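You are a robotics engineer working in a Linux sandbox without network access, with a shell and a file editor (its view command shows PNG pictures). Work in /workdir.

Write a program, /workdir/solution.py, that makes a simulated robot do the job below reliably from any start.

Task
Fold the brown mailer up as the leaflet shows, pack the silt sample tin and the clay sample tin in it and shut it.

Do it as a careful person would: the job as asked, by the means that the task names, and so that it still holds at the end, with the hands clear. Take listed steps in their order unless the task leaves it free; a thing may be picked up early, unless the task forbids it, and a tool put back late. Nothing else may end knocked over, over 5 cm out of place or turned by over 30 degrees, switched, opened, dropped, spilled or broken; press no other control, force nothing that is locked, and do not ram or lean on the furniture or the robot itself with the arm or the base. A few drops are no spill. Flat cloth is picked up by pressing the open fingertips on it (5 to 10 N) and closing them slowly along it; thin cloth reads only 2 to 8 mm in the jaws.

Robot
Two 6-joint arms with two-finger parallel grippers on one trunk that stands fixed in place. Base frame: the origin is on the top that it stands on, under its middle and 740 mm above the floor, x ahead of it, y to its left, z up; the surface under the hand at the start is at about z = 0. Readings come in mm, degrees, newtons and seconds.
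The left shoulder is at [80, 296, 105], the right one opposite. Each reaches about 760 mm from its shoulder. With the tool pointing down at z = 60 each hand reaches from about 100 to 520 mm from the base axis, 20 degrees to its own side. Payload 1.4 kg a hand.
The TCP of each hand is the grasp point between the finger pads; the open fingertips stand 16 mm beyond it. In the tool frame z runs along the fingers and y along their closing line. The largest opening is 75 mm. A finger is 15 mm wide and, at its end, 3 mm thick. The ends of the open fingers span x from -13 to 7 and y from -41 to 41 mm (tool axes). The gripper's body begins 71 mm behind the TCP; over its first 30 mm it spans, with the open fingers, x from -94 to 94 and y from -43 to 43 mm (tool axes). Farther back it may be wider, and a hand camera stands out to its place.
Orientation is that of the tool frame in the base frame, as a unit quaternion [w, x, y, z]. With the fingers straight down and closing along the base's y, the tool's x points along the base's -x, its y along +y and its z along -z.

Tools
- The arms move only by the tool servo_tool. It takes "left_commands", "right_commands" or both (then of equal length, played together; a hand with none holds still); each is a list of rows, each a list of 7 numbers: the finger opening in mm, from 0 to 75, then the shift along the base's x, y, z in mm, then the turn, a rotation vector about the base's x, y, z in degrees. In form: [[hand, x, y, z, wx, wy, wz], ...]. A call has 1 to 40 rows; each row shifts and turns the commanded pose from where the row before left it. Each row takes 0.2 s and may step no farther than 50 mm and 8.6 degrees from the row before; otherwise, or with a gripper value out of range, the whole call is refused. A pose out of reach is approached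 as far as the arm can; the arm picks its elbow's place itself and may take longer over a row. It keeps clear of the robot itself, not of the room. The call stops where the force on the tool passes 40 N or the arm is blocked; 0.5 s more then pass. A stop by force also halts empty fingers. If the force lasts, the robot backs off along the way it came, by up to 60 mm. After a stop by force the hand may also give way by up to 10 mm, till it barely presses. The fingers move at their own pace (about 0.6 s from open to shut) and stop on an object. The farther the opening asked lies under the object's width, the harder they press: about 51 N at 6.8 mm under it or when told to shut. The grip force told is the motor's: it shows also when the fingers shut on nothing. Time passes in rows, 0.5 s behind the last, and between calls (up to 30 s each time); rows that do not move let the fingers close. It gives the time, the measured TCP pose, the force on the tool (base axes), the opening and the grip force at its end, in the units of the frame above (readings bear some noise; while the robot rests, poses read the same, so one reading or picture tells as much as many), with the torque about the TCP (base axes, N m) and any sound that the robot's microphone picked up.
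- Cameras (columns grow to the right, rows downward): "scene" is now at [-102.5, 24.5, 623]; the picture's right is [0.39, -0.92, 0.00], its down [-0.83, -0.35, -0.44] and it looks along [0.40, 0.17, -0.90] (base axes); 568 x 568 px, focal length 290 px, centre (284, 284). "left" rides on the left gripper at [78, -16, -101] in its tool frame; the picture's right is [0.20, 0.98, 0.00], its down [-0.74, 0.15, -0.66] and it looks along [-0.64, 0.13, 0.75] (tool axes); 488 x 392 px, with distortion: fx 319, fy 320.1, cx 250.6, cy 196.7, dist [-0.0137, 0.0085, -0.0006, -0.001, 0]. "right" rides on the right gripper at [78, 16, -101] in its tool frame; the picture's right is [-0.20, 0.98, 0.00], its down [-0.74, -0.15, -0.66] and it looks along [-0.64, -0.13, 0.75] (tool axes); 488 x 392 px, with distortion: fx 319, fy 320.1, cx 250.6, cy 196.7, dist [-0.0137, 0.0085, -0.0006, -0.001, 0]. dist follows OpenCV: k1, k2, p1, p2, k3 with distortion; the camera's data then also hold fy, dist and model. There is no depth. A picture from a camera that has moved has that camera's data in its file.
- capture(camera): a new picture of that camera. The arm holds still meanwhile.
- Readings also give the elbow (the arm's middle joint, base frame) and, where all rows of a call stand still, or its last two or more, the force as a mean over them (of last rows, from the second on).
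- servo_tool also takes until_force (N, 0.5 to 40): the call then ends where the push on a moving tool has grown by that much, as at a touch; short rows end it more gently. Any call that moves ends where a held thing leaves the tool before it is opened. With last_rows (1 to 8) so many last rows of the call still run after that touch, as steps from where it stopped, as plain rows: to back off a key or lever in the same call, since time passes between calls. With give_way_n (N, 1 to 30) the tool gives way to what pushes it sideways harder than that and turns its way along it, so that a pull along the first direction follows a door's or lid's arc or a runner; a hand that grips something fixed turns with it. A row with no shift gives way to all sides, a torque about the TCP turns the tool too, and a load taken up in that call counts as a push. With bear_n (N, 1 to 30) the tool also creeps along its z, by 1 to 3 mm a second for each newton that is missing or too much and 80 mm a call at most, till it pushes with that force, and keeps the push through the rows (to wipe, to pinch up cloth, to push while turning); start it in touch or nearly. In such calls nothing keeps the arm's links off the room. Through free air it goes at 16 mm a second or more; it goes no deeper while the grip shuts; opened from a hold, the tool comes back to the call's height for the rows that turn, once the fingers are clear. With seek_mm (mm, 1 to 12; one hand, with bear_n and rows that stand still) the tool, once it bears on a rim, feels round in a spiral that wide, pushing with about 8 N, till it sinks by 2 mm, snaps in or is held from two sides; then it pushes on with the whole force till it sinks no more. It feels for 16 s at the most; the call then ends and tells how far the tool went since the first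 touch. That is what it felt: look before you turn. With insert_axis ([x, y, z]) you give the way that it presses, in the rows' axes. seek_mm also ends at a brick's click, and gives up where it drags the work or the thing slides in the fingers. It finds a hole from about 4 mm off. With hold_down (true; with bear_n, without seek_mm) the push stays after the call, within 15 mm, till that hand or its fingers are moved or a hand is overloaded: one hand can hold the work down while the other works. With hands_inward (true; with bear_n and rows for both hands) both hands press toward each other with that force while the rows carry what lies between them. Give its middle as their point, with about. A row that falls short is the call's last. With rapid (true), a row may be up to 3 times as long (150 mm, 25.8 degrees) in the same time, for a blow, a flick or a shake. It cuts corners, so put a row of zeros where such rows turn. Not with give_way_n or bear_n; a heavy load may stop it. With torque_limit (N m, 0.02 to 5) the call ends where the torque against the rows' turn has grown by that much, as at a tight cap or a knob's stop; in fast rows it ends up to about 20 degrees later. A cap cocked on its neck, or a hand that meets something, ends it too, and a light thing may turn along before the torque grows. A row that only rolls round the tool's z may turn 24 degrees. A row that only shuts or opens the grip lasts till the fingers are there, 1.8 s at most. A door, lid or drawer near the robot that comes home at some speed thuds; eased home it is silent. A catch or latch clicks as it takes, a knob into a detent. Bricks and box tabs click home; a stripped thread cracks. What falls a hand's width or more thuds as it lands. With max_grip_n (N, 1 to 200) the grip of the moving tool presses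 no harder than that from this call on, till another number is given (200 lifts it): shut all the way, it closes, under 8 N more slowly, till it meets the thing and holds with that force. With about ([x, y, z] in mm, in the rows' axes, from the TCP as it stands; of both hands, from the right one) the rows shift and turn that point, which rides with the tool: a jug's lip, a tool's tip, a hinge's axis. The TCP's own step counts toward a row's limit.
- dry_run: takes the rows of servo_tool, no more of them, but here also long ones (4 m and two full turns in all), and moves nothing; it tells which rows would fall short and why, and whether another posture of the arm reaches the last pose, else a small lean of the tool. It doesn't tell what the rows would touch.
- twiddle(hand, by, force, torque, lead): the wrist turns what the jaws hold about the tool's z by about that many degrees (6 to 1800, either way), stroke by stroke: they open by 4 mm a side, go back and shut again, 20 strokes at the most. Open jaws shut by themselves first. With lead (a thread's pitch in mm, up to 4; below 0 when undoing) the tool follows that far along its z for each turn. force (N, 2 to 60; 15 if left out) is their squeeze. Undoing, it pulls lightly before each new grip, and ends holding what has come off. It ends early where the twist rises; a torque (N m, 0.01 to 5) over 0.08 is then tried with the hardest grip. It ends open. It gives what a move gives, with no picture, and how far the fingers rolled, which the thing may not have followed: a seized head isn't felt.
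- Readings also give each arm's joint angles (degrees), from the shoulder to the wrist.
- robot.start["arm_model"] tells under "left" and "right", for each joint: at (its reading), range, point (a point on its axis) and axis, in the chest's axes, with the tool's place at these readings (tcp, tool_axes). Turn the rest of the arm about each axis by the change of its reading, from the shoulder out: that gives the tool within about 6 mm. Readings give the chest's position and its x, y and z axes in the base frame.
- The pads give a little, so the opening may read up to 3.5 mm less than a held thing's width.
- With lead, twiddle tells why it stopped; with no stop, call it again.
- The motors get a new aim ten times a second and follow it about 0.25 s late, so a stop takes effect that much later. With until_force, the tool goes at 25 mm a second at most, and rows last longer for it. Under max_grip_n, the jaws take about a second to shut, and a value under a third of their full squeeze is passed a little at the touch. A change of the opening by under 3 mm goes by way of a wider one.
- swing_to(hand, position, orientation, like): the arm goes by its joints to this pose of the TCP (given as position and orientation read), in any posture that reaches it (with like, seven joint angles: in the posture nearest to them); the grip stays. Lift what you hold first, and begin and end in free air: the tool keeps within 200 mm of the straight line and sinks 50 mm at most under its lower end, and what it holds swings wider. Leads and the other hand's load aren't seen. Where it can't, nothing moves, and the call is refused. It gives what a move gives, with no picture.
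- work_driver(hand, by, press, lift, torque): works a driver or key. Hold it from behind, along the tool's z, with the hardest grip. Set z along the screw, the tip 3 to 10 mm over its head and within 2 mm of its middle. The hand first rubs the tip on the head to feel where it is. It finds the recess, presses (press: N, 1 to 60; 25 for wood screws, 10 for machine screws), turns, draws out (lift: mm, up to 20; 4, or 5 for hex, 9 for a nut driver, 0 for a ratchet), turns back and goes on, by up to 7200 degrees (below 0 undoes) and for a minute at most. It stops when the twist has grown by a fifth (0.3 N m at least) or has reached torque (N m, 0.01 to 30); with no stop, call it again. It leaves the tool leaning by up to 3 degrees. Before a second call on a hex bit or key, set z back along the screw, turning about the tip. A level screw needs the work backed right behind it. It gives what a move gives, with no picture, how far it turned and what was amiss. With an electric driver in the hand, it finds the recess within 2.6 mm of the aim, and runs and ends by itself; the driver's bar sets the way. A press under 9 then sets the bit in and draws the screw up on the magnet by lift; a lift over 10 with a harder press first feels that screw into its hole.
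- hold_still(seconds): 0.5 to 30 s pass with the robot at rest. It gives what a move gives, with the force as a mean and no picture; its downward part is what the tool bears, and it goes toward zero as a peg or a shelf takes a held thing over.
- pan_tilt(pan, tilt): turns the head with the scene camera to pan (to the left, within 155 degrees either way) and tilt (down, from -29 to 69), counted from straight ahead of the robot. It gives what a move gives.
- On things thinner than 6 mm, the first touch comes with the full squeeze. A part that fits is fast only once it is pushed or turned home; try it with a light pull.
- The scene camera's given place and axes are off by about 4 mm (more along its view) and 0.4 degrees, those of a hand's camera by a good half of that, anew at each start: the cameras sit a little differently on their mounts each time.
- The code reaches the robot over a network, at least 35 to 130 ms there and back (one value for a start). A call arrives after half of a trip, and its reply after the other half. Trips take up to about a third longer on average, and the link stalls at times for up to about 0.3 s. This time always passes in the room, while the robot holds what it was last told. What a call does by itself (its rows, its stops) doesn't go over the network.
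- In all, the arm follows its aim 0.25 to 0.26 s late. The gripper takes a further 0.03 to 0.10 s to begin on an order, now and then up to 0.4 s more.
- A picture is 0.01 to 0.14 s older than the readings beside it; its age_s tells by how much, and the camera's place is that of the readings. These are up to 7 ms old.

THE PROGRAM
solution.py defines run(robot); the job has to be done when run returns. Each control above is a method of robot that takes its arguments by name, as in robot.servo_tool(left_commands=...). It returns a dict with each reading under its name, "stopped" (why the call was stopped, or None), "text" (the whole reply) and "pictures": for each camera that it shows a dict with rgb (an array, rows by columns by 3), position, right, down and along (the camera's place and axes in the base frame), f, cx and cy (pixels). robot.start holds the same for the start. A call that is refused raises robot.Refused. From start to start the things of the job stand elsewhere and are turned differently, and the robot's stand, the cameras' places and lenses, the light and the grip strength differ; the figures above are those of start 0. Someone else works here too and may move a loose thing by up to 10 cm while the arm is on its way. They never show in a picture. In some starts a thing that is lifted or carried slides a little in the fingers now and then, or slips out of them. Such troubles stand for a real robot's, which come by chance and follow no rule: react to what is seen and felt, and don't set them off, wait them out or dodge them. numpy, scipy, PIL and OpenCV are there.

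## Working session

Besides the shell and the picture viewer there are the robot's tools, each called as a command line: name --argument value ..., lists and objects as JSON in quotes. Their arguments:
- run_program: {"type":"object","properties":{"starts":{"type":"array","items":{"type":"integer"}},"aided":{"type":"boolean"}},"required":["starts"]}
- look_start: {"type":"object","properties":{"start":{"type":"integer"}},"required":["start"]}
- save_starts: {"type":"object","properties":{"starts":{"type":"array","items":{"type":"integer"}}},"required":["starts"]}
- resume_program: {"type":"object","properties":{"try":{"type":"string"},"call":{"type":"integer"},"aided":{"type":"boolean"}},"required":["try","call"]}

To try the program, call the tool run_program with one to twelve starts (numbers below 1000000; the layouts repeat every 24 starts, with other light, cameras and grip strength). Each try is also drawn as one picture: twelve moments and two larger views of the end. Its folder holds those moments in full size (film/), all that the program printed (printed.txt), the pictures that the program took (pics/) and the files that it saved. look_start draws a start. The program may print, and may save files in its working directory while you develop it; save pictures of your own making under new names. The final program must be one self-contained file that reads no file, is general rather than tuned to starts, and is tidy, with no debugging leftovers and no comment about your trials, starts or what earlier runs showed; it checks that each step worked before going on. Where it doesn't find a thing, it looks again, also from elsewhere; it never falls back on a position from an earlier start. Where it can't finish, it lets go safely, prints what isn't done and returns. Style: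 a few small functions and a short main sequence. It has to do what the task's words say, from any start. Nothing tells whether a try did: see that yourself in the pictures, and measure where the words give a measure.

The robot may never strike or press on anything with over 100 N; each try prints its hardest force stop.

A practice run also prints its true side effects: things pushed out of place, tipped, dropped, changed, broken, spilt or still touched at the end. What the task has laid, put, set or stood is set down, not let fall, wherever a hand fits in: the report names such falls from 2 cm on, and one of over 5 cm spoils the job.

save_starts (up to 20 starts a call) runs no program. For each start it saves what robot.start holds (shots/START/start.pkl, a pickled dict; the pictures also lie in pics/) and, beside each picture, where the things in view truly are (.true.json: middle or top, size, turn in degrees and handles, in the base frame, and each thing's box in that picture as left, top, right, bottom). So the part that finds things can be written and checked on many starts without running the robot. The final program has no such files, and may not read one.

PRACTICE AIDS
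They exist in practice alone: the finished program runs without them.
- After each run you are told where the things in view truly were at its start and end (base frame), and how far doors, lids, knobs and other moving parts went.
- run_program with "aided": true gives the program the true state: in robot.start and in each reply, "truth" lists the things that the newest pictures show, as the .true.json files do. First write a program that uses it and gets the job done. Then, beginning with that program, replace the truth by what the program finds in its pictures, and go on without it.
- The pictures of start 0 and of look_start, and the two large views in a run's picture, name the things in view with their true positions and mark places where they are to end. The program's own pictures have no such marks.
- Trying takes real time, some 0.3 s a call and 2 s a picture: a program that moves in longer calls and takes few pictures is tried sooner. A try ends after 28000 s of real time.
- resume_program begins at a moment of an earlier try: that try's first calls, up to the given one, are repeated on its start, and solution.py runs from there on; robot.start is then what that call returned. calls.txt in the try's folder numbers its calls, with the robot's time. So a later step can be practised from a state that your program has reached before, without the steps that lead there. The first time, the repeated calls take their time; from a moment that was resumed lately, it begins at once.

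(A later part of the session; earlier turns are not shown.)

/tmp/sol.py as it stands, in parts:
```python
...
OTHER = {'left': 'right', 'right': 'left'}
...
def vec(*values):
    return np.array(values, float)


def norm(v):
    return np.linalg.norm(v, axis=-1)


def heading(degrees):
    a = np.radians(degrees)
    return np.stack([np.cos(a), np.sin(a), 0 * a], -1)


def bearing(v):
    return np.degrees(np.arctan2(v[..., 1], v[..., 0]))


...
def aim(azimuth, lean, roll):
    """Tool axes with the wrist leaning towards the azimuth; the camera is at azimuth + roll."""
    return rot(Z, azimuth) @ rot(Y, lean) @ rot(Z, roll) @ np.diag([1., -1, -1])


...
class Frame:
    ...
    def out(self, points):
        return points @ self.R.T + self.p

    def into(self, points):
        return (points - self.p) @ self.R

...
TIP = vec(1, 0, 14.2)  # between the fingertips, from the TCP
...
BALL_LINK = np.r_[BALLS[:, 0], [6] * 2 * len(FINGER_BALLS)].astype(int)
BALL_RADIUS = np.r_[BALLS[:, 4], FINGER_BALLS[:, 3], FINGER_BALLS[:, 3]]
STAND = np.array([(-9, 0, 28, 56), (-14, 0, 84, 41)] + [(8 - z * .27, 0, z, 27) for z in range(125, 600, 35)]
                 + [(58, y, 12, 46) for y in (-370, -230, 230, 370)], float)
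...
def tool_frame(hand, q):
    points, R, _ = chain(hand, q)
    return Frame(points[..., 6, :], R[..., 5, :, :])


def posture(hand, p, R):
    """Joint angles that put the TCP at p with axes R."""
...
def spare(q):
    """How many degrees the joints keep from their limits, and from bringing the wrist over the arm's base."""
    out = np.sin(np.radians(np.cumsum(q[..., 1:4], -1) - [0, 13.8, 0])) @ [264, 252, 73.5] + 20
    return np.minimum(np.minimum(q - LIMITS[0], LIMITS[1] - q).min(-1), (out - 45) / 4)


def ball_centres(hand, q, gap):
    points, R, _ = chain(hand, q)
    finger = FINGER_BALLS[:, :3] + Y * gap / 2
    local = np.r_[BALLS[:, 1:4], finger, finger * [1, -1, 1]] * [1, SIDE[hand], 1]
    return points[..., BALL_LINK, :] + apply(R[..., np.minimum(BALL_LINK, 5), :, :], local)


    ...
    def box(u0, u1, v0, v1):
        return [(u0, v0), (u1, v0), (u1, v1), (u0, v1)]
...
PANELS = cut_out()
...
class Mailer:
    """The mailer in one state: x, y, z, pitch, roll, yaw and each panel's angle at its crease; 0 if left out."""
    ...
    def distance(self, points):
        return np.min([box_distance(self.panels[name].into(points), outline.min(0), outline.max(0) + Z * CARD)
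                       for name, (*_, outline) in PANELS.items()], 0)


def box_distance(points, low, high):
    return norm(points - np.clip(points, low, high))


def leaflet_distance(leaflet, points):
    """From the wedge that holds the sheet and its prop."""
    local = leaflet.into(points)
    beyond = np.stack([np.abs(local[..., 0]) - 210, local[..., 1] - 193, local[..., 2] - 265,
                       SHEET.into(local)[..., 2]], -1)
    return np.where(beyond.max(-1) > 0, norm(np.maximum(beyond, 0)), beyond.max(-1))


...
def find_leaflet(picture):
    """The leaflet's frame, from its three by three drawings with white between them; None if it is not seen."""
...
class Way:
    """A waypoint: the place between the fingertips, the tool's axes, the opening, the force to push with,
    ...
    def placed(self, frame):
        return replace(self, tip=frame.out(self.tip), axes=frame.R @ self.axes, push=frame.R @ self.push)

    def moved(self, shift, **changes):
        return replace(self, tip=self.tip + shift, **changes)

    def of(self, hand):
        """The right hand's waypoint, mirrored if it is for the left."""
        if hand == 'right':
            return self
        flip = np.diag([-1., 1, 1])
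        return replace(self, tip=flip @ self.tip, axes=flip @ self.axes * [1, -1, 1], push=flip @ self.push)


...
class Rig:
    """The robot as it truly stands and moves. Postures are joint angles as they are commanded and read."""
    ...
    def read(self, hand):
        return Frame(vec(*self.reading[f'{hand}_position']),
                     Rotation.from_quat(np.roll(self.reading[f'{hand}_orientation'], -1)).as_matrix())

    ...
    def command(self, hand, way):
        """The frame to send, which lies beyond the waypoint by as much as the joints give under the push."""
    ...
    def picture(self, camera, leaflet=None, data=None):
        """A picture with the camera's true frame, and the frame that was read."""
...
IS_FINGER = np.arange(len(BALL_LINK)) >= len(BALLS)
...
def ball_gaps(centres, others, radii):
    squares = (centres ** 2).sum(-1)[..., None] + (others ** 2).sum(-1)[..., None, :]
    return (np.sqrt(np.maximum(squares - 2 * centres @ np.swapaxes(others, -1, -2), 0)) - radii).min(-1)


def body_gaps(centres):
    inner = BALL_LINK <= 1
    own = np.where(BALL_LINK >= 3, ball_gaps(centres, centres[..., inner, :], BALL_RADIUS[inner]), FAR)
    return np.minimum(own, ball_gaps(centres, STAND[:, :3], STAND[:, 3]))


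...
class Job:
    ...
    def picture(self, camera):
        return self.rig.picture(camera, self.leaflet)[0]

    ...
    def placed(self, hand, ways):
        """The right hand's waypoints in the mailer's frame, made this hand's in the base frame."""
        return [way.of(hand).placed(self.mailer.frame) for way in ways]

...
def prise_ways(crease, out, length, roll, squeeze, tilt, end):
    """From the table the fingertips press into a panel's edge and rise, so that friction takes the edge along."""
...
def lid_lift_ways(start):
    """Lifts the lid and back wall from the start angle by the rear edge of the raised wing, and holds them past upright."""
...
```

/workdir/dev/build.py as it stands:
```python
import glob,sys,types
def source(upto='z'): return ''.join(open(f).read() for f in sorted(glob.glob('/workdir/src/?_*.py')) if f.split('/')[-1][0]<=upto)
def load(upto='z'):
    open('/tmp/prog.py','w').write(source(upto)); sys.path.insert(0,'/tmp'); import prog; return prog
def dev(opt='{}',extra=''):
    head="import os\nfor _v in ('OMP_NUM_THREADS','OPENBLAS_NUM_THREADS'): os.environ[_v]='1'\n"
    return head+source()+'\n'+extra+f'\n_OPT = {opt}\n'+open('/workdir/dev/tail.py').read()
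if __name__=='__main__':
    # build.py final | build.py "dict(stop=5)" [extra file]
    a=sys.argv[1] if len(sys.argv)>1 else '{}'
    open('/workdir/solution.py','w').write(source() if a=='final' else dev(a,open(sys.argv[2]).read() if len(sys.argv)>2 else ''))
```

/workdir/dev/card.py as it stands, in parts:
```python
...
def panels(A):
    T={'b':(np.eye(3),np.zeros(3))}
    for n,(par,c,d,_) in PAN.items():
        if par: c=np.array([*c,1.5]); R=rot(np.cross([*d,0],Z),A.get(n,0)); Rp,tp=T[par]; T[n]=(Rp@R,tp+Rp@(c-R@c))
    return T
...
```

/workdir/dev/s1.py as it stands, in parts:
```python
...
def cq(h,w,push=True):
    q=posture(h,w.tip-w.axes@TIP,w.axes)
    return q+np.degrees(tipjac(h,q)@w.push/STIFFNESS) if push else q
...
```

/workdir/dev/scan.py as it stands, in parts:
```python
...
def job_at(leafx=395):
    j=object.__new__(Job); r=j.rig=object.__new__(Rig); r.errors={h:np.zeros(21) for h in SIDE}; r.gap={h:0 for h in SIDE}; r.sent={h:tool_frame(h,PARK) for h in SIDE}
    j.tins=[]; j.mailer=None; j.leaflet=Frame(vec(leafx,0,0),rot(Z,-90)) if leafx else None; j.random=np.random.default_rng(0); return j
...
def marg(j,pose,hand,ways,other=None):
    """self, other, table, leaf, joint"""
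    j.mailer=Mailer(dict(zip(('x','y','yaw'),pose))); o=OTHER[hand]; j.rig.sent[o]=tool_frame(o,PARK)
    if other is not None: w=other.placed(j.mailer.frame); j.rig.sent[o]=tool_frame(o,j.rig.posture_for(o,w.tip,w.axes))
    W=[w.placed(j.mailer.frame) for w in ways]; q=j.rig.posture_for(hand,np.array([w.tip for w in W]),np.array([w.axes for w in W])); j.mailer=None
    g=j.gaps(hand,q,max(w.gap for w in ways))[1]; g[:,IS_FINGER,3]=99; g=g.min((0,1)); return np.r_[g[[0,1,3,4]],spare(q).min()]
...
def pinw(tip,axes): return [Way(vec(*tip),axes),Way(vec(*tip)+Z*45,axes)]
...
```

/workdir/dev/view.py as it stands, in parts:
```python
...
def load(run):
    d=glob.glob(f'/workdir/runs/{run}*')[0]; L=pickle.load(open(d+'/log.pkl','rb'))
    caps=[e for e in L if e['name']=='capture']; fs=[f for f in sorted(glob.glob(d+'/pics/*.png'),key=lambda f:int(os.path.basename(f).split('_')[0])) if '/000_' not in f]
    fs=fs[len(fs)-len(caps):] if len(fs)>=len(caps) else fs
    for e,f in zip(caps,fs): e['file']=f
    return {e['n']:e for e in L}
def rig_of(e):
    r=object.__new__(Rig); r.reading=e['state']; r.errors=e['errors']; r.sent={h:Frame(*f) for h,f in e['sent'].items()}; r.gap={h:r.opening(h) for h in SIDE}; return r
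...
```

```bash
cd /workdir/dev; grep -h "meet the robot" ../runs/080_*/trace.txt | wc -l; cat > short.py <<'E'
from view import *
import re
def rep(h,q,gap=0):
    c=ball_centres(h,q,gap); inner=np.flatnonzero(BALL_LINK<=1); out=[]
    for i in np.flatnonzero(BALL_LINK>=2):
        for j in inner:
            if BALL_LINK[i]>=3: out.append((norm(c[i]-c[j])-BALL_RADIUS[i]-BALL_RADIUS[j],i,'own',j))
        for j,b in enumerate(STAND): out.append((norm(c[i]-b[:3])-BALL_RADIUS[i]-b[3],i,'stand',j))
    return [(round(d),int(i),k,int(j)) for d,i,k,j in sorted(out)[:2]]
for f in sorted(glob.glob(f'/workdir/runs/{sys.argv[1]}*/trace.txt')):
    run=f.split('/')[-2]; L=None
    for l in open(f):
        if 'out of reach' in l:
            L=L or load(run); n=int(l.split()[0]); e=L[n]; h=re.search(r'"(left|right) hand',l)[1]; r=rig_of(e)
            qs=posture(h,r.sent[h].p,r.sent[h].R); qr=posture(h,r.read(h).p,r.read(h).R); o=OTHER[h]; qo=posture(o,r.read(o).p,r.read(o).R)
            print(run[4:],n,e['where'][:26],h[0],re.search(r'\(row (.*?)(\)|$)',l)[1][:70].replace("the arm would meet the robot's","" ),Mailer(e['mailer']).pose)
            print('      read',qr,rep(h,qr),'sent',rep(h,qs),'arms',round((ball_gaps(ball_centres(h,qr,0),ball_centres(o,qo,0),BALL_RADIUS)-BALL_RADIUS).min()))
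E
python3 short.py 080
```

```text
17
start24 220 push_blank<lay_blank<prise r 4:  body; short by 4.0 mm and 0.0 degree [ 86.3   6.2 -90.9]
      read [ 79.  -31.6 152.8  49.5  81.4  54.7] [(19, 35, 'stand', 17), (20, 26, 'stand', 17)] sent [(23, 27, 'own', 1), (44, 27, 'own', 2)] arms 313
start24 231 push_blank<lay_blank<prise r 4:  body; short by 4.0 mm and 0.0 degree [ 86.3   6.3 -91. ]
      read [ 78.2 -31.7 152.7  49.3  81.1  53.5] [(20, 35, 'stand', 17), (20, 26, 'stand', 17)] sent [(22, 27, 'own', 1), (43, 27, 'own', 2)] arms 314
start24 242 push_blank<lay_blank<prise r 7:  body; short by 3.0 mm and 0.0 degree [ 86.3   6.3 -91. ]
      read [ 74.8 -26.7 150.2  51.4  82.8  53.8] [(18, 33, 'stand', 17), (18, 35, 'stand', 17)] sent [(21, 27, 'own', 1), (39, 28, 'own', 1)] arms 305
start25 280 stroke<slide_forward<raise l 1:  body; short by 9.0 mm and 0.0 degree [ 97.2  24.1 -90.2]
      read [ 69.2 -28.6 141.9  43.5  78.3 -21.4] [(0, 27, 'own', 1), (34, 27, 'own', 2)] sent [(10, 27, 'own', 1), (27, 27, 'stand', 18)] arms 25
start25 295 stroke<slide_forward<raise l 2:  body; short by 9.0 mm and 0.0 degree [ 97.2  24.2 -90.2]
      read [ 69.4 -28.3 143.   41.8  78.4 -21.4] [(0, 27, 'own', 1), (33, 27, 'own', 0)] sent [(10, 27, 'own', 1), (27, 27, 'stand', 18)] arms 31
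start25 310 stroke<slide_forward<raise l 2:  body; short by 7.0 mm and 0.0 degree [ 97.3  24.  -90.3]
      read [ 69.7 -27.4 143.5  40.5  78.5 -20.9] [(0, 27, 'own', 1), (32, 27, 'own', 0)] sent [(10, 27, 'own', 1), (27, 27, 'stand', 18)] arms 28
start27 311 pin<pin_down<lift_lid<pers l 1:  body; short by 6.0 mm and 1.0 degree [ 89.4  17.1 -90.7]
      read [ 92.1  -4.  132.4  33.9  99.5  -2.2] [(-1, 21, 'stand', 1), (0, 18, 'stand', 1)] sent [(-6, 18, 'stand', 1), (2, 21, 'stand', 1)] arms 95
start27 341 pin<pin_down<lift_lid<pers l 1:  body; short by 5.0 mm and 1.0 degree [ 87.2  17.2 -90.5]
      read [ 92.4  -4.1 132.5  34.   99.3  -1.8] [(-3, 21, 'stand', 1), (-2, 18, 'stand', 1)] sent [(-7, 18, 'stand', 1), (0, 21, 'stand', 1)] arms 96
start31 101 push_blank<lay_blank<persi l 30:  body; short by 5.0 mm and 0.0 degre [ 141.6   39.4 -109.6]
      read [ 79.  -21.4 148.   57.3 123.8  78. ] [(33, 26, 'own', 1), (33, 35, 'stand', 18)] sent [(13, 33, 'stand', 18), (13, 35, 'stand', 18)] arms 293
start32 281 stroke<slide_forward<raise l 1:  body; short by 4.0 mm and 0.0 degree [ 88.7   7.  -82.4]
      read [ 74.6 -25.3 140.1  44.   85.1  -5.9] [(0, 27, 'own', 1), (29, 27, 'own', 2)] sent [(-3, 27, 'own', 1), (15, 27, 'stand', 18)] arms 10
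start32 296 stroke<slide_forward<raise l 1:  body; short by 11.0 mm and 0.0 degre [ 88.7   7.  -82.4]
      read [ 74.2 -26.1 139.5  45.4  84.5  -6. ] [(0, 27, 'own', 1), (26, 27, 'own', 2)] sent [(-3, 27, 'own', 1), (15, 27, 'stand', 18)] arms 9
start32 306 travel<reach<approach<slid l 14:  body; short by 6.0 mm and 2.0 degre [ 88.7   7.1 -82.4]
      read [ 73.5 -26.9 139.5  45.7  85.2  -4.9] [(0, 27, 'own', 1), (25, 27, 'own', 2)] sent [(0, 27, 'own', 1), (27, 27, 'own', 2)] arms 269
start34 204 pin<pin_down<lift_lid<pers l 3:  body; short by 6.0 mm and 1.0 degree [ 88.7  15.4 -88.5]
      read [ 92.   -3.8 132.1  33.5  99.1   0.4] [(-2, 21, 'stand', 1), (3, 18, 'stand', 1)] sent [(-3, 18, 'stand', 1), (0, 21, 'stand', 1)] arms 97
start38 167 pin<pin_down<lift_lid<pers l 1:  body; short by 4.0 mm and 1.0 degree [ 88.   23.2 -93.2]
      read [ 91.4  -5.2 133.4  32.5  98.4 -10.2] [(-3, 18, 'stand', 1), (2, 21, 'stand', 1)] sent [(-8, 18, 'stand', 1), (6, 21, 'stand', 1)] arms 82
start39 165 land<pin<pin_down<lift_lid l 3:  body; short by 3.0 mm and 0.0 degree [ 88.4  14.9 -91. ]
      read [ 93.7  -3.7 130.   32.8  99.8  -3.1] [(-6, 21, 'stand', 1), (4, 24, 'stand', 1)] sent [(-13, 21, 'stand', 1), (-3, 18, 'stand', 1)] arms 91
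start39 195 land<pin<pin_down<lift_lid l 1:  body; short by 3.0 mm and 0.0 degree [ 88.4  14.5 -91. ]
      read [ 93.8  -4.6 130.3  33.1  99.7  -3.3] [(-5, 21, 'stand', 1), (5, 18, 'stand', 1)] sent [(-12, 21, 'stand', 1), (-1, 18, 'stand', 1)] arms 94
start40 336 land<pin<pin_down<lift_lid l 1:  body; short by 3.0 mm and 0.0 degree [ 88.8  11.7 -91.9]
      read [ 91.9  -3.1 130.7  31.   98.5  -2.2] [(-3, 21, 'stand', 1), (6, 24, 'stand', 1)] sent [(-4, 21, 'stand', 1), (5, 24, 'stand', 1)] arms 77
```

```bash
cd /workdir/dev; cat > s5.py <<'E'
from s1 import *
import pickle,glob
# leaflet feet and gauge errors seen so far
for f in sorted(glob.glob('/workdir/runs/080*/states.pkl')):
    S=pickle.load(open(f,'rb')); d=S.get(5) or S[max(S)]; m=Mailer(d['mailer']); l=d['leaflet'] and Frame(*d['leaflet'])
    j=job_at(); j.rig.errors=d['errors']; w=Way(vec(-25,-2,3),aim(210,19,-32),0,(0,2,-18)).placed(m.frame)
    c=j.rig.command('left',w); c0=tool_frame('left',cq('left',w))
    s=Way(vec(75,27,7),aim(0,25,0),56).of('left').placed(m.frame); cs=j.rig.command('left',s); cs0=tool_frame('left',cq('left',s))
    g=lambda c:(body_gaps(ball_centres('left',posture('left',c.p,c.R),0))-BALL_RADIUS)[BALL_LINK>0].min()
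    t=d['truth']['brown mailer']
    print(f.split('/')[-2][4:],m.pose,'true',t['centre'][:2],'leaf',l and l.p[:2],l and round(bearing(l.R[:,0])),'pin',round(g(c)),round(g(c0)),'slide',round(g(cs)),round(g(cs0)))
j=job_at()
pr=prise_ways(vec(77,168,0),0,43,-90,10,.35,50); pr+=[pr[0].moved(Z*45)]; ll=lid_lift_ways(0); ll+=[ll[0].moved(Z*45)]
p1=pinw((-48,150,3),aim(180,19,-60)); p2=pinw((-25,-2,3),aim(210,19,-32)); sl=[Way(vec(75,16,7),aim(0,25,0),56),Way(vec(75,16,47),aim(0,25,0),56)]
for x in (90,100,110,120):
  for y,yaw in ((0,-90),(15,-90),(30,-90),(15,-82),(15,-96)):
    p=(x,y,yaw)
    print(p,'pin1',marg(j,p,'left',p1),'prise',marg(j,p,'right',pr,p1[0]),'pin2',marg(j,p,'left',p2),'lift',marg(j,p,'right',ll,p2[0]),'slide',marg(j,p,'left',[s.of('left') for s in sl],sl[0]),marg(j,p,'right',sl)[:1])
E
python3 s5.py
```

```text
start24 [ 86.  11. -91.] true [94.0, 11.0] leaf [436.  87.] -81 pin -6 -6 slide 23 12
start25 [ 96.  24. -90.] true [98.0, 25.0] leaf [-164.  330.] 93 pin 7 4 slide 9 4
start27 [ 89.  17. -91.] true [87.0, 15.0] leaf [-155.  192.] 91 pin -6 -3 slide 10 7
start28 [ 95.  19. -88.] true [95.0, 17.0] leaf [-164.  150.] 100 pin 1 4 slide 15 3
start31 [ 96.  11. -84.] true [97.0, 5.0] leaf [418. 102.] -93 pin 3 8 slide 14 7
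start32 [ 89.   7. -82.] true [90.0, 8.0] leaf [-164.  258.] 89 pin 18 0 slide -3 8
start34 [ 89.  16. -89.] true [93.0, 14.0] leaf [ 421. -240.] -104 pin -3 -2 slide 9 5
start35 [ 90.  10. -85.] true [91.0, 8.0] leaf [400. -39.] -79 pin -1 2 slide 13 7
start36 [ 95.  19. -93.] true [99.0, 17.0] leaf [436. -45.] -95 pin 0 1 slide 20 13
start38 [ 88.  24. -93.] true [91.0, 23.0] leaf [433. 213.] -78 pin -9 -5 slide 21 7
start39 [ 88.  15. -91.] true [93.0, 13.0] leaf [ 418. -138.] -100 pin -12 -4 slide 24 10
start40 [ 86.  21. -90.] true [93.0, 22.0] leaf [424.  63.] -88 pin -6 -6 slide 14 2
(90, 0, -90) pin1 [ 69. 203.  61. 108.  26.] prise [65. 30. 67. 70. 17.] pin2 [  1. 187.  66. 270.  44.] lift [68. 29. 46. -3. 23.] slide [ 17.  13.  64. 231.  29.] [17.]
(90, 15, -90) pin1 [ 70. 219.  61. 108.  24.] prise [63. 26. 67. 71. 15.] pin2 [  2. 201.  66. 270.  42.] lift [68. 29. 46. -2. 25.] slide [  4.  13.  64. 231.  27.] [23.]
(90, 30, -90) pin1 [ 71. 234.  61. 108.  22.] prise [62. 23. 67. 71. 14.] pin2 [  1. 215.  66. 270.  39.] lift [67. 29. 46. -0. 27.] slide [ -9.  13.  64. 231.  25.] [26.]
(90, 15, -82) pin1 [ 71. 235.  61. 127.  33.] prise [61. 34. 67. 54. 14.] pin2 [  2. 196.  66. 274.  42.] lift [ 65.  30.  46. -16.  22.] slide [  2.  17.  64. 240.  26.] [37.]
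(90, 15, -96) pin1 [ 69. 206.  61.  95.  18.] prise [65. 18. 67. 81. 16.] pin2 [ -1. 205.  66. 268.  41.] lift [66. 30. 46. 12. 25.] slide [ 14.  17.  64. 224.  28.] [19.]
(100, 0, -90) pin1 [ 69. 203.  61.  99.  24.] prise [64. 29. 67. 60. 16.] pin2 [ 10. 187.  66. 261.  44.] lift [ 69.  29.  46. -12.  24.] slide [ 21.  14.  64. 222.  30.] [21.]
(100, 15, -90) pin1 [ 70. 218.  61.  99.  22.] prise [63. 26. 67. 61. 15.] pin2 [ 11. 201.  66. 261.  42.] lift [ 68.  29.  46. -11.  25.] slide [  8.  15.  64. 222.  27.] [27.]
(100, 30, -90) pin1 [ 71. 234.  61.  99.  20.] prise [62. 23. 67. 62. 13.] pin2 [ 10. 215.  66. 261.  39.] lift [ 67.  29.  46. -10.  26.] slide [ -5.  15.  64. 222.  25.] [35.]
(100, 15, -82) pin1 [ 71. 234.  61. 118.  31.] prise [60. 33. 67. 45. 13.] pin2 [ 11. 196.  66. 265.  42.] lift [ 64.  29.  46. -25.  21.] slide [  2.  18.  64. 231.  26.] [43.]
(100, 15, -96) pin1 [ 69. 205.  61.  86.  17.] prise [65. 18. 67. 72. 16.] pin2 [  8. 205.  66. 259.  41.] lift [67. 31. 46.  3. 25.] slide [ 20.  18.  64. 215.  29.] [20.]
(110, 0, -90) pin1 [ 69. 202.  61.  90.  23.] prise [64. 29. 67. 51. 16.] pin2 [ 20. 186.  66. 253.  44.] lift [ 69.  30.  46. -22.  24.] slide [ 25.  16.  64. 213.  30.] [25.]
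(110, 15, -90) pin1 [ 70. 218.  61.  90.  21.] prise [63. 26. 67. 52. 14.] pin2 [ 21. 200.  66. 253.  42.] lift [ 68.  30.  46. -21.  25.] slide [ 13.  16.  64. 213.  28.] [32.]
(110, 30, -90) pin1 [ 71. 234.  61.  90.  19.] prise [61. 24. 67. 53. 13.] pin2 [ 20. 213.  66. 253.  39.] lift [ 67.  30.  46. -19.  25.] slide [  1.  16.  64. 213.  26.] [39.]
(110, 15, -82) pin1 [ 71. 234.  61. 109.  29.] prise [60. 33. 67. 36. 13.] pin2 [ 21. 196.  66. 256.  43.] lift [ 64.  29.  46. -35.  19.] slide [  4.  19.  64. 223.  27.] [50.]
(110, 15, -96) pin1 [ 69. 206.  61.  78.  15.] prise [65. 19. 67. 63. 15.] pin2 [ 18. 201.  66. 250.  41.] lift [68. 32. 46. -6. 25.] slide [ 26.  20.  64. 206.  29.] [23.]
(120, 0, -90) pin1 [ 69. 203.  61.  81.  21.] prise [64. 30. 67. 41. 15.] pin2 [ 30. 182.  66. 244.  45.] lift [ 68.  30.  46. -31.  24.] slide [ 30.  17.  64. 204.  31.] [30.]
(120, 15, -90) pin1 [ 70. 219.  61.  81.  19.] prise [63. 27. 67. 42. 14.] pin2 [ 31. 195.  66. 244.  42.] lift [ 67.  30.  46. -30.  24.] slide [ 18.  18.  64. 204.  29.] [38.]
(120, 30, -90) pin1 [ 70. 235.  61.  81.  17.] prise [61. 24. 67. 44. 12.] pin2 [ 30. 209.  66. 244.  39.] lift [ 66.  31.  46. -29.  23.] slide [  7.  18.  64. 204.  27.] [45.]
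(120, 15, -82) pin1 [ 71. 234.  61. 100.  27.] prise [60. 33. 67. 27. 12.] pin2 [ 31. 192.  66. 247.  43.] lift [ 63.  29.  46. -44.  18.] slide [  7.  21.  64. 214.  27.] [57.]
(120, 15, -96) pin1 [ 69. 206.  61.  69.  13.] prise [65. 19. 67. 54. 15.] pin2 [ 27. 197.  66. 241.  41.] lift [ 70.  33.  46. -16.  26.] slide [ 33.  21.  64. 197.  30.] [27.]
```

```bash
cd /workdir/dev; ls ../shots | tr '\n' ' '; python3 - <<'E'
import json,glob
t=json.load(open(sorted(glob.glob('/workdir/shots/0/pics/*scene*.true.json'))[0]))
t=t['things'] if isinstance(t,dict) else t
print([ (x['name'],{k:v for k,v in x.items() if k in('centre','yaw','size')}) for x in t if 'mailer ' not in x['name']])
E
cat pushsim.py | head -40
```

```text
0 1 10 11 12 13 14 15 16 17 18 19 2 20 21 22 23 3 4 5 6 7 8 9 [('brown mailer', {'centre': [136.0, 154.0, 2.0], 'size': [176.0, 108.0, 3.0], 'yaw': -89.0}), ('silt sample tin', {'centre': [117.0, 486.0, 12.0], 'size': [47.0, 47.0, 23.0], 'yaw': 150.0}), ('clay sample tin', {'centre': [338.0, -176.0, 12.0], 'size': [47.0, 47.0, 23.0], 'yaw': 123.0})]
import os; os.environ['OPENBLAS_NUM_THREADS']=os.environ['OMP_NUM_THREADS']='1'
import mock2,sys,numpy as np,time
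os.chdir('/tmp')
for st in map(int,sys.argv[2:]):
    S,mock=mock2.make(st,'dict(stop=3)'); S.run(mock); job=S._D.job; m0=job.mailer; bits=S.reach_map(job); S.reach_map=lambda j:bits; S.Job.park=lambda *a:None; out=[]
    for seed in range(int(sys.argv[1])):
        r=np.random.default_rng(seed); job.mailer=m0; n=[0,0]; T=[]
        def push(job,k):
            path,frame=S.PUSH_PATH[k],job.mailer.frame; along=S.heading(S.bearing(path[-1]-path[1]))
            options=[(hand,abs(turn)/5,[S.Way(tip,S.push_axes(S.bearing(along)+turn,roll)).placed(frame) for tip in (path[0]+S.Z*45,path[0],path[4],path[-1],path[-1]+S.Z*45)]) for hand in S.SIDE for turn in range(-45,46,15) for roll in range(0,360,15)]
            if not job.best_of(options,alone=True): n[1]+=1; return False
            n[0]+=1; L=S.norm(path[-1]-path[1]); f=max(0,1+r.normal()*4/L)*(r.uniform(.3,1) if r.random()<.12 else 1); t=S.PUSH_TURN[k,-1]*f; dt=t*r.uniform(-.3,.15)+r.normal()*L/100
            pt=path[1]; sh=S.PUSH_SHIFT[k,-1]*f; sh=sh+S.rot(S.Z,t)@pt-S.rot(S.Z,t+dt)@pt+np.r_[r.normal(size=2)*L/30,0]; x,y,_=frame.out(sh)
            job.mailer=job.mailer.but(dict(x=x,y=y,yaw=S.wrap(job.mailer['yaw']+t+dt))); T.append((round(x),round(y),round(job.mailer['yaw']))); return True
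        S.push_blank=push
        try: S.lay_blank(job); out.append(f'{n[0]}/{n[1]}')
        except S.Trouble as e: out.append(f'FAIL {str(e)[:6]} {n} {T[-3:]}')
    print(st,out,flush=True)
```

```bash
cd /workdir/dev; cat mock2.py; cat > lay24.py <<'E'
import build,pickle; P=build.load(); from prog import *
np.set_printoptions(precision=0,suppress=True,linewidth=200)
out={}
for s in range(24):
    d=pickle.load(open(f'/workdir/shots/{s}/start.pkl','rb'))
    class R: start=d
    r=Rig(R); l=find_leaflet(r.picture('scene',None,d['pictures']['scene'])[0]); out[s]=l and (l.p,l.R)
    print(s,l and (l.p[:2],round(bearing(l.R[:,0]))),end=' | ')
pickle.dump(out,open('leaf24.pkl','wb'))
E
python3 lay24.py
```

```text
"""mock: a perfect robot; look() and calibration do nothing; the first picture is the start's"""
import sys,os,pickle,json,time; sys.path.insert(0,'/workdir/dev'); os.environ['OMP_NUM_THREADS']=os.environ['OPENBLAS_NUM_THREADS']='1'
import build
def make(st,opt='{}',extra=''):
    G={'__name__':'sol'}; import types; M=types.ModuleType('sol'); sys.modules['sol']=M; G=M.__dict__
    src=build.dev(opt,extra); open('/tmp/sol.py','w').write(src); exec(compile(src,'/tmp/sol.py','exec'),G); G['_OPT']['mock']=1; np=G['np']; S=M
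    start=pickle.load(open(f'/workdir/shots/{st}/start.pkl','rb')); T={t['name']:t for t in json.load(open(f'/workdir/shots/{st}/pics/000_scene.true.json'))['things']}
    TT={t['name']:t for c in ('left','right','scene') for t in json.load(open(f'/workdir/shots/{st}/pics/000_{c}.true.json'))['things']}
    class Mock:
        class Refused(Exception): pass
        def __init__(s):
            s.start=start; s.t=0; s.g={h:75 for h in S.SIDE}; s.pics=0; s.worst={}
            s.f={h:S.Frame(S.vec(*start[h+'_position']),S.Rotation.from_quat(np.roll(start[h+'_orientation'],-1)).as_matrix()) for h in S.SIDE}
        def reply(s):
            r=dict(text='',stopped=None,clock=s.t)
            for h,f in s.f.items():
                r[h+'_position']=f.p; r[h+'_orientation']=np.roll(S.Rotation.from_matrix(f.R).as_quat(),1); r[h+'_joint angles']=[0]*7; r[h+'_wrist_force']=[0,0,0]
                r[h+'_finger_gap']=s.g[h] if s.g[h]>0 else 45 if s.held.get(h) else 2.3
            return r
        held={}; tins=[]
        def grab(s,h,g):
            p=S.true_tool(h,s.f[h],S._D.job.rig.errors[h]).out(S.TIP)
            if g==0 and s.g[h]>50:
                n=len(s.tins); s.tins=[t for t in s.tins if S.norm(t-p)>15]; s.held[h]=len(s.tins)<n
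            if g>50 and s.held.get(h): s.held[h]=False; s.tins.append(p*[1,1,0])
        def servo_tool(s,**kw):
            rows={h:kw[h+'_commands'] for h in S.SIDE if h+'_commands' in kw}; job=S._D.job
            for h,v in rows.items():
                Q=[]
                for r in np.array(v):
                    assert S.norm(r[1:4])<=50 and S.norm(r[4:])<=8.6 and 0<=r[0]<=75,r; f=s.f[h]; s.f[h]=f=S.Frame(f.p+r[1:4],S.from_rotvec(r[4:])@f.R); s.grab(h,r[0]); s.g[h]=r[0]; Q.append(S.posture(h,f.p,f.R))
                Q=np.array(Q); g=job.gaps(h,Q,s.g[h])[1]; w=S._where()
                if 'travel' not in w: g[:,S.IS_FINGER,2:4]=99; g[:,:,2]=99; g[:,S.IS_FINGER,5]=99
                m=np.r_[g.min((0,1)),S.spare(Q).min()]; bad={k:round(x) for k,x,l in zip(('self','other','card','table','leaf','tin','joint'),m,(3,6,3,3,10,3,3)) if x<l}
                if bad: S._say('  MOCK',h,w[:50],bad)
            s.t+=.6+.2*len(v); return s.reply()
        def hold_still(s,seconds): s.t+=seconds; return s.reply()
        def capture(s,camera): return dict(text='',pictures={camera:start['pictures'][camera]})
        def __getattr__(s,n): return lambda **kw:s.reply()
    mock=Mock()
    def look(job,**k): mock.pics+=1; return 1
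    S.Job.look=look
    def survey(job):
        first=job.rig.picture('scene',data=start['pictures']['scene'])[0]; job.leaflet=S.find_leaflet(first)
        t=T['brown mailer']; job.mailer=S.Mailer(dict(x=t['centre'][0],y=t['centre'][1],yaw=t['yaw'])); job.table=S.table_map(first,job.mailer)
        job.tins=[S.vec(*t['centre'][:2],0) for t in (TT['silt sample tin'],TT['clay sample tin'])]; mock.tins=list(job.tins)
        job.park(*S.SIDE)
    def learn(job):
        for h in S.SIDE:
            for q in S.spread_views(job,h,7):
                try: job.travel(h,q); mock.pics+=1
                except S.NoWay: S._say('MOCK view skipped')
            job.park(h)
    S.STEPS=tuple((n,{'survey':survey,'learn_errors':learn}.get(f.__name__,f),*a) for n,f,*a in S.STEPS)
    S.find_tins=lambda p:list(mock.tins); S.Job.picture=lambda j,c:None
    S.Rig.land=lambda r,h,w:(r.follow(h,[w]),np.zeros(3))[1]; S.Rig.pin=lambda r,h,w:r.follow(h,[w])
    S.Rig.clicks=property(lambda r:S._D.n*2,lambda r,v:None)
    return S,mock
if __name__=='__main__':
    os.makedirs(f'/tmp/w{os.getpid()}',exist_ok=True); os.chdir(f'/tmp/w{os.getpid()}')
    for st in sys.argv[2:]:
        S,mock=make(int(st),sys.argv[1]); t0=time.time(); print('#',st,end=' '); S.run(mock); print('   pics',mock.pics,'cpu',round(time.time()-t0),'pushes',sum(' push ' in l for l in S._D.lines))
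        os.rename('trace.txt',f'/tmp/trace{st}.txt')
0 (array([418.,  90.]), -81) | 1 (array([-173.,  330.]), 93) | 2 (array([ 421., -210.]), -85) | 3 (array([-161.,  201.]), 93) | 4 (array([-167.,  141.]), 101) | 5 (array([ 469., -153.]), -53) | 6 (array([403., 207.]), -91) | 7 (array([427.,  96.]), -92) | 8 (array([-161.,  261.]), 89) | 9 (array([-164.,  168.]), 84) | 10 (array([ 427., -234.]), -104) | 11 (array([412., -42.]), -79) | 12 (array([430., -48.]), -93) | 13 (array([-176., -354.]), 82) | 14 (array([430., 216.]), -81) | 15 (array([ 397., -144.]), -100) | 16 (array([430.,  63.]), -88) | 17 (array([ 403., -174.]), -103) | 18 (array([433.,  27.]), -94) | 19 None | 20 (array([421.,  66.]), -85) | 21 (array([ 436., -132.]), -36) | 22 (array([ 418., -135.]), -47) | 23 (array([421.,  42.]), -90) | 
```

```bash
cd /workdir/dev; cat > s6.py <<'E'
from s1 import *
import pickle
LF={s:Frame(*v) for s,v in pickle.load(open('leaf24.pkl','rb')).items() if v and s not in (5,21,22)}
def cen(h,ways,f,gap=0):
    q=np.array([cq(h,w.of(h).placed(f) if h=='right' else w.placed(f),k) for w in ways for k in (0,1)]); return q,ball_centres(h,q,gap)
def selfg(c): return (body_gaps(c)-BALL_RADIUS)[:,BALL_LINK>0].min()
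def leafg(c): return {s:(leaflet_distance(l,c)-BALL_RADIUS).min() for s,l in LF.items()}
def arms(a,b): return min((ball_gaps(a,x,BALL_RADIUS)-BALL_RADIUS).min() for x in b)
def fr(p): return Mailer(dict(zip(('x','y','yaw'),p))).frame
pr=prise_ways(vec(77,168,0),0,43,-90,10,.35,50); pr+=[pr[0].moved(Z*45)]; ll=lid_lift_ways(0); ll+=[ll[0].moved(Z*45)]
def pw(tip,axes,push): return [Way(vec(*tip),axes,0,push),Way(vec(*tip)+Z*45,axes)]
p1=pw((-48,150,3),aim(180,19,-60),(6,0,-22)); p2=pw((-25,-2,3),aim(210,19,-32),(0,2,-18))
def sl(u=75,ax=aim(0,25,0)): return [Way(vec(u,v,z),ax,56) for v,z in((16,7),(16,47),(27,7))]
def all_m(p,p2=p2,s=sl(),ll=ll):
    f=fr(p); q1,c1=cen('left',p1,f); qp,cp=cen('right',pr,f); q2,c2=cen('left',p2,f); ql,cl=cen('right',ll,f)
    qa,ca=cen('left',[w.of('left') for w in s],f,56); qb,cb=cen('right',s,f,56); lg=leafg(cl)
    return np.array([spare(q1).min(),spare(qp).min(),arms(cp,c1[:2]),selfg(c2),arms(cl,c2[:2]),min(lg.values()),selfg(ca),selfg(cb),arms(ca,cb)]),sorted(lg,key=lg.get)[:3]
if __name__=='__main__':
  print('j1 jprise arms1 pin2 arms2 leaf slideL slideR arms')
  for x in (100,106,112):
    for y in (-10,0,10):
        for yaw in (-90,-94,-98):
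            print((x,y,yaw),np.min([all_m(p)[0] for p in box((x,y,yaw),(8,14,5))],0),all_m((x,y,yaw))[1])
E
python3 s6.py
```

```text
j1 jprise arms1 pin2 arms2 leaf slideL slideR arms
(100, -10, -90) [ 18.  15.  22.  -1.  29. -25.  12.  -7.  14.] [15, 2, 17]
(100, -10, -94) [ 14.  15.  17.  -3.  29. -21.  14.  -8.  13.] [15, 17, 2]
(100, -10, -98) [ 10.  16.  12.  -5.  30. -16.  19.  -6.  14.] [15, 17, 2]
(100, 0, -90) [ 16.  14.  20.  -2.  29. -22.   2.   2.  14.] [15, 2, 17]
(100, 0, -94) [ 13.  14.  15.  -4.  29. -18.   5.   2.  13.] [15, 17, 2]
(100, 0, -98) [  9.  15.  10.  -5.  30. -13.  10.   3.  14.] [15, 17, 2]
(100, 10, -90) [ 15.  12.  18.  -2.  29. -19.  -7.  12.  14.] [15, 2, 17]
(100, 10, -94) [ 11.  13.  13.  -2.  29. -16.  -4.  11.  13.] [15, 2, 17]
(100, 10, -98) [  8.  14.   8.  -4.  30. -10.   2.  11.  14.] [15, 17, 2]
(106, -10, -90) [ 17.  14.  22.   4.  29. -30.  13.  -6.  15.] [15, 2, 17]
(106, -10, -94) [ 13.  15.  17.   2.  29. -26.  16.  -7.  14.] [15, 17, 2]
(106, -10, -98) [  9.  16.  12.   1.  30. -21.  22.  -6.  14.] [15, 17, 2]
(106, 0, -90) [ 15.  13.  20.   3.  29. -28.   3.   3.  15.] [15, 2, 17]
(106, 0, -94) [ 12.  14.  15.   2.  29. -24.   7.   3.  14.] [15, 17, 2]
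(106, 0, -98) [  8.  15.  10.   1.  30. -18.  13.   3.  15.] [15, 17, 2]
(106, 10, -90) [ 14.  12.  18.   4.  29. -25.  -6.  13.  15.] [15, 2, 17]
(106, 10, -94) [ 10.  13.  13.   3.  29. -21.  -2.  11.  14.] [15, 2, 17]
(106, 10, -98) [  7.  14.   8.   2.  30. -16.   5.  11.  15.] [15, 17, 2]
(112, -10, -90) [ 16.  14.  22.  10.  29. -36.  14.  -4.  16.] [15, 2, 17]
(112, -10, -94) [ 12.  15.  17.   8.  29. -32.  18.  -6.  15.] [15, 17, 2]
(112, -10, -98) [  8.  15.  12.   6.  30. -27.  24.  -6.  15.] [15, 17, 2]
(112, 0, -90) [ 14.  13.  20.   9.  29. -33.   5.   5.  16.] [15, 2, 17]
(112, 0, -94) [ 11.  14.  15.   8.  29. -29.   9.   4.  15.] [15, 17, 2]
(112, 0, -98) [  7.  15.  11.   7.  30. -24.  16.   4.  15.] [15, 17, 2]
(112, 10, -90) [ 13.  12.  18.  10.  29. -31.  -4.  14.  16.] [15, 2, 17]
(112, 10, -94) [  9.  13.  13.   9.  29. -27.   0.  12.  15.] [15, 2, 17]
(112, 10, -98) [  6.  14.   9.   7.  30. -21.   8.  11.  16.] [15, 17, 2]
```

```bash
cd /workdir/dev; cat > s7.py <<'E'
from s6 import *
B=[fr(p) for p in box((96,5,-94),(8,14,5))]
R=[cen('right',ll,f)[1] for f in B]
M=Mailer({'back':78,'lid':24,'right wing':20})
def m_of(o):
    u,v,az,lean,cam=o; w=pw((u,v,3),aim(az,lean,cam-az),-18*Z-heading(az)*3); m=np.full(4,99.)
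    for f,r in zip(B,R):
        q,c=cen('left',w,f)
        card=np.min([box_distance(M.panels[n].into(f.into(c[0])),PANELS[n][3].min(0),PANELS[n][3].max(0)+Z*3) for n in('back','lid','flap','left wing','left back ear')],0)-BALL_RADIUS
        m=np.minimum(m,[selfg(c),arms(r,c[:2]) if m.min()>0 else 99,card.min(),spare(q).min()])
        if min(m[0],m[2]+8)<3 and o!=cur: break
    return m
cur=(-25,-2,210,19,178); print(m_of(cur))
res=[]
for o in itertools.product((-70,-55,-40,-25,-10),(-14,-2,10),(170,190,210,225),(19,24,28),(165,180,195)):
    m=m_of(o); res.append((min(m[0],m[1]-4,m[2]+8,m[3]*1.5),o,m))
for lean in (19,24,28):
    for r in sorted([r for r in res if r[1][3]==lean],key=lambda r:-r[0])[:6]: print(r[1:])
E
time python3 s7.py
```

```text
[-8. 31.  7. 39.]
((-70, -2, 225, 19, 195), array([12., 64.,  3., 32.]))
((-70, -14, 210, 19, 195), array([ 9., 73.,  2., 30.]))
((-55, -2, 225, 19, 195), array([ 7., 50.,  4., 35.]))
((-40, -2, 225, 19, 195), array([ 4., 36.,  5., 38.]))
((-70, 10, 225, 19, 180), array([ 4., 63.,  3., 32.]))
((-55, -14, 210, 19, 195), array([ 4., 59.,  3., 33.]))
((-55, 10, 225, 24, 195), array([13., 61.,  3., 31.]))
((-40, 10, 225, 24, 195), array([10., 47.,  4., 34.]))
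((-40, -2, 210, 24, 195), array([ 9., 59., -0., 32.]))
((-70, 10, 225, 24, 195), array([ 7., 75.,  2., 29.]))
((-55, -2, 210, 24, 195), array([ 8., 73., -1., 29.]))
((-70, -2, 225, 24, 195), array([ 7., 75., 17., 28.]))
((-40, 10, 225, 28, 195), array([ 7., 56., 10., 31.]))
((-25, -2, 210, 28, 195), array([ 4., 56.,  8., 30.]))
((-40, -2, 210, 28, 195), array([ 3., 70.,  7., 28.]))
((-10, 10, 210, 28, 195), array([ 7., 48., -5., 34.]))
((-55, 10, 225, 28, 195), array([ 3., 70., 10., 28.]))
((-55, 10, 210, 28, 180), array([ 3., 83., 10., 30.]))
real	0m2.902s
user	0m2.759s
sys	0m0.322s
```

```bash
cd /workdir/dev; sed -i 's/^for o in itertools.product.*/for o in itertools.product((-55,-48,-40,-32),(0,8,16,24),(220,230,240,250),(18,21,24),(195,205,215,225)):/; s/for lean in (19,24,28)/for lean in (18,21,24)/' s7.py; python3 s7.py
cat > s8.py <<'E'
from s6 import *
B=[fr(p) for p in box((96,5,-94),(8,14,5))]; E=[fr(p) for p in box((225,-25,-90),(10,10,3))]
M=Mailer({'back':45,'right wing':20})
def m_of(o):
    u,az,lean,cam=o; ax=aim(az,lean,cam-az); y=ax[:,1]*np.sign(ax[1,1]); tip=vec(u,55,7)-28*y*[1,1,0]
    w=[Way(tip+d,ax,56) for d in((0,-11,0),(0,-15,40),(0,0,0))]; m=np.full(5,99.)
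    for f in B+E:
        qa,ca=cen('left',[x.of('left') for x in w],f,56); qb,cb=cen('right',w,f,56)
        card=(M.distance(f.into(cb[4]))-BALL_RADIUS)[~IS_FINGER].min()
        m=np.minimum(m,[selfg(ca),selfg(cb),arms(ca[::2],cb[::2]),card,min(spare(qa).min(),spare(qb).min())])
        if m.min()<3 and o!=cur: break
    return m,tip,tip-28*y,tip+28*y
cur=(75,0,25,0); print(m_of(cur)); res=[]
for o in itertools.product((65,72,78),(-20,0,15,30),(20,25,30),(-15,0,10,20,30)):
    m,*t=m_of(o); res.append((m.min(),o,m,t))
for r in sorted(res,key=lambda r:-r[0])[:10]: print(r[1:])
E
python3 s8.py
```

```text
[-8. 31.  7. 39.]
((-55, 8, 240, 18, 195), array([11., 39.,  1., 35.]))
((-55, 0, 230, 18, 195), array([ 8., 45.,  3., 37.]))
((-48, 8, 240, 18, 195), array([ 8., 33.,  1., 36.]))
((-55, 0, 240, 18, 205), array([ 8., 40.,  2., 35.]))
((-48, 0, 230, 18, 195), array([ 7., 38.,  4., 37.]))
((-55, 8, 250, 18, 195), array([ 6., 32.,  7., 33.]))
((-48, 8, 230, 21, 195), array([11., 44.,  3., 36.]))
((-55, 0, 230, 21, 205), array([11., 53.,  2., 34.]))
((-55, 8, 230, 21, 195), array([12., 51.,  2., 35.]))
((-55, 0, 220, 21, 195), array([10., 58.,  2., 33.]))
((-48, 16, 240, 21, 195), array([10., 37.,  1., 37.]))
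((-55, 16, 240, 21, 195), array([14., 43.,  1., 37.]))
((-55, 16, 240, 24, 195), array([11., 47.,  6., 35.]))
((-55, 0, 230, 24, 205), array([10., 58.,  6., 32.]))
((-40, 16, 230, 24, 195), array([10., 43.,  2., 35.]))
((-48, 16, 230, 24, 195), array([14., 50.,  2., 34.]))
((-55, 8, 230, 24, 195), array([10., 56., 10., 32.]))
((-55, 24, 250, 24, 195), array([10., 39.,  1., 36.]))
(array([-1.,  6., 13., 31., 26.]), array([75., 27.,  7.]), array([75., -1.,  7.]), array([75., 55.,  7.]))
((65, 30, 30, 30), array([37., 18., 40., 21., 25.]), [array([79., 31.,  7.]), array([93.,  7.,  7.]), array([65., 55.,  7.])])
((72, 30, 25, 30), array([35., 17., 23., 25., 27.]), [array([86., 31.,  7.]), array([100.,   7.,   7.]), array([72., 55.,  7.])])
((65, 15, 25, 30), array([30., 15., 24., 34., 26.]), [array([78., 31.,  7.]), array([92.,  6.,  4.]), array([65., 55., 10.])])
((78, 30, 25, 30), array([32., 12., 35., 23., 26.]), [array([92., 31.,  7.]), array([106.,   7.,   7.]), array([78., 55.,  7.])])
((72, 30, 30, 30), array([33., 12., 55., 18., 24.]), [array([86., 31.,  7.]), array([100.,   7.,   7.]), array([72., 55.,  7.])])
((65, 15, 30, -15), array([11., 13., 15., 16., 26.]), [array([60., 28.,  7.]), array([54.,  2., 14.]), array([65., 55.,  0.])])
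((65, 30, 30, 20), array([25., 10., 26., 18., 26.]), [array([75., 29.,  7.]), array([85.,  3.,  9.]), array([65., 55.,  5.])])
((65, 15, 25, 20), array([19., 10., 10., 31., 27.]), [array([74., 29.,  7.]), array([84.,  2.,  6.]), array([65., 55.,  8.])])
((72, 15, 25, 30), array([25.,  9., 38., 31., 25.]), [array([85., 31.,  7.]), array([99.,  6.,  4.]), array([72., 55., 10.])])
((65, 15, 30, 30), array([25.,  9., 59., 29., 22.]), [array([78., 30.,  7.]), array([91.,  6.,  3.]), array([65., 55., 11.])])
```

```bash
cd /workdir/dev; cat > t1.py <<'E'
from view import *
for run,n,h in (('080_start24',220,'right'),('080_start24',231,'right'),('080_start24',242,'right'),('080_start31',101,'left')):
    L=load(run)
    for k in (n-1,n):
        e=L[k]; r=rig_of(e); print(run,k,'read tip',r.read(h).out(TIP),'sent',r.sent[h].out(TIP),'x',r.sent[h].R[:,0].round(1),'z',r.sent[h].R[:,2].round(2))
    q=posture(h,r.read(h).p,r.read(h).R); c=ball_centres(h,q,0); low=c[:,2]-BALL_RADIUS<45; print([(i,*c[i].round().astype(int).tolist(),int(BALL_RADIUS[i])) for i in np.flatnonzero(low) if i>1 and i<36])
E
python3 t1.py; grep -h "^22[0-9]\|^21[0-9]" ../runs/080_start24/trace.txt | cut -c1-200; python3 - <<'E'
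import json
for s in (10,0,15):
    t=json.load(open(f'/workdir/shots/{s}/pics/000_scene.true.json'))['things']; print(s,[(x['centre'],x['yaw']) for x in t if x['name']=='brown mailer'])
E
for s in 34 24 39; do grep "done 0" ../runs/080_start$s/trace.txt; done
```

```text
080_start24 219 read tip [  20.1 -154.3    6.2] sent [  21.6 -158.2    3.6] x [-0.9 -0.5  0. ] z [-0.1  0.2 -1. ]
080_start24 220 read tip [  23.7 -154.     6.6] sent [ 197.4 -168.6   -3.8] x [-0.9 -0.5 -0.1] z [-0.   0.1 -1. ]
[(np.int64(31), 25, -155, 9, 6), (np.int64(32), 30, -157, 19, 9), (np.int64(33), 32, -161, 33, 10), (np.int64(34), 47, -154, 32, 9), (np.int64(35), 38, -166, 51, 12)]
080_start24 230 read tip [  20.1 -153.9    6.3] sent [  22.1 -159.1    3.5] x [-0.9 -0.5  0. ] z [-0.1  0.2 -1. ]
080_start24 231 read tip [  25.5 -152.9    7.4] sent [ 198.  -169.5   -3.9] x [-0.9 -0.5 -0.1] z [-0.   0.1 -1. ]
[(np.int64(31), 26, -154, 10, 6), (np.int64(32), 32, -155, 20, 9), (np.int64(33), 34, -160, 34, 10), (np.int64(34), 48, -153, 33, 9), (np.int64(35), 39, -166, 52, 12)]
080_start24 241 read tip [  21.8 -159.7    5.2] sent [  21.8 -158.5    2.7] x [-0.9 -0.4  0. ] z [-0.1  0.1 -1. ]
080_start24 242 read tip [  38.6 -155.     6. ] sent [ 145.2 -172.9   -3.4] x [-0.9 -0.4 -0. ] z [-0.   0.1 -1. ]
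[(np.int64(31), 39, -156, 9, 6), (np.int64(32), 44, -157, 19, 9), (np.int64(33), 46, -161, 33, 10), (np.int64(34), 61, -155, 31, 9), (np.int64(35), 51, -165, 51, 12)]
080_start31 100 read tip [259.6 177.1   5.4] sent [261.7 178.2   1.6] x [-0.9  0.1 -0.5] z [ 0.5  0.2 -0.9]
080_start31 101 read tip [147.4 184.4   5.9] sent [117.3 187.3  -1.4] x [-0.9  0.1 -0.4] z [ 0.4  0.2 -0.9]
[(np.int64(27), 11, 155, 61, 19), (np.int64(31), 146, 185, 9, 6), (np.int64(32), 144, 184, 19, 9), (np.int64(33), 136, 183, 32, 10), (np.int64(34), 150, 182, 40, 9), (np.int64(35), 127, 183, 49, 12)]
212   look 0.99 err [-8.5  0.7  0.2]   push_blank<lay_blank<prise_wing<lift_lid
212  push True 357 [-133.  169.] len 89 turn -18  @95,4,-91
217   look 0.98 err [-8.7  2.2  0.1]   push_blank<lay_blank<prise_wing<lift_lid
219   land r [-0.6  0.1 -0.1]
220    ! push_blank<lay_blank<prise_wing<lift_lid<persist ["right hand out of reach, approached as far as the arm can: row 4 (row 4: the arm would meet the robot's body; short by 4.0 mm and 0.0 degree
220 TROUBLE Trouble('an arm fell short') ['lift_lid:1597', 'prise_wing:1580', 'lay_blank:1331', '_g:1903', 'push_blank:1311', 'follow:721', 'play:706']  @95,4,-91
225   look 0.99 err [-8.5  0.8  0.2]   withdraw<persist
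228   look 1.00 err [-8.7  2.3  0. ]   push_blank<lay_blank<prise_wing<lift_lid
10 [([148.0, -116.0, 2.0], -81.0)]
0 [([136.0, 154.0, 2.0], -89.0)]
15 [([182.0, -96.0, 2.0], -54.0)]
8 == done 0 clock 8 cpu 2  @148,-116,-81
8 == done 0 clock 8 cpu 2  @136,154,-89
8 == done 0 clock 8 cpu 2  @182,-96,-54
```

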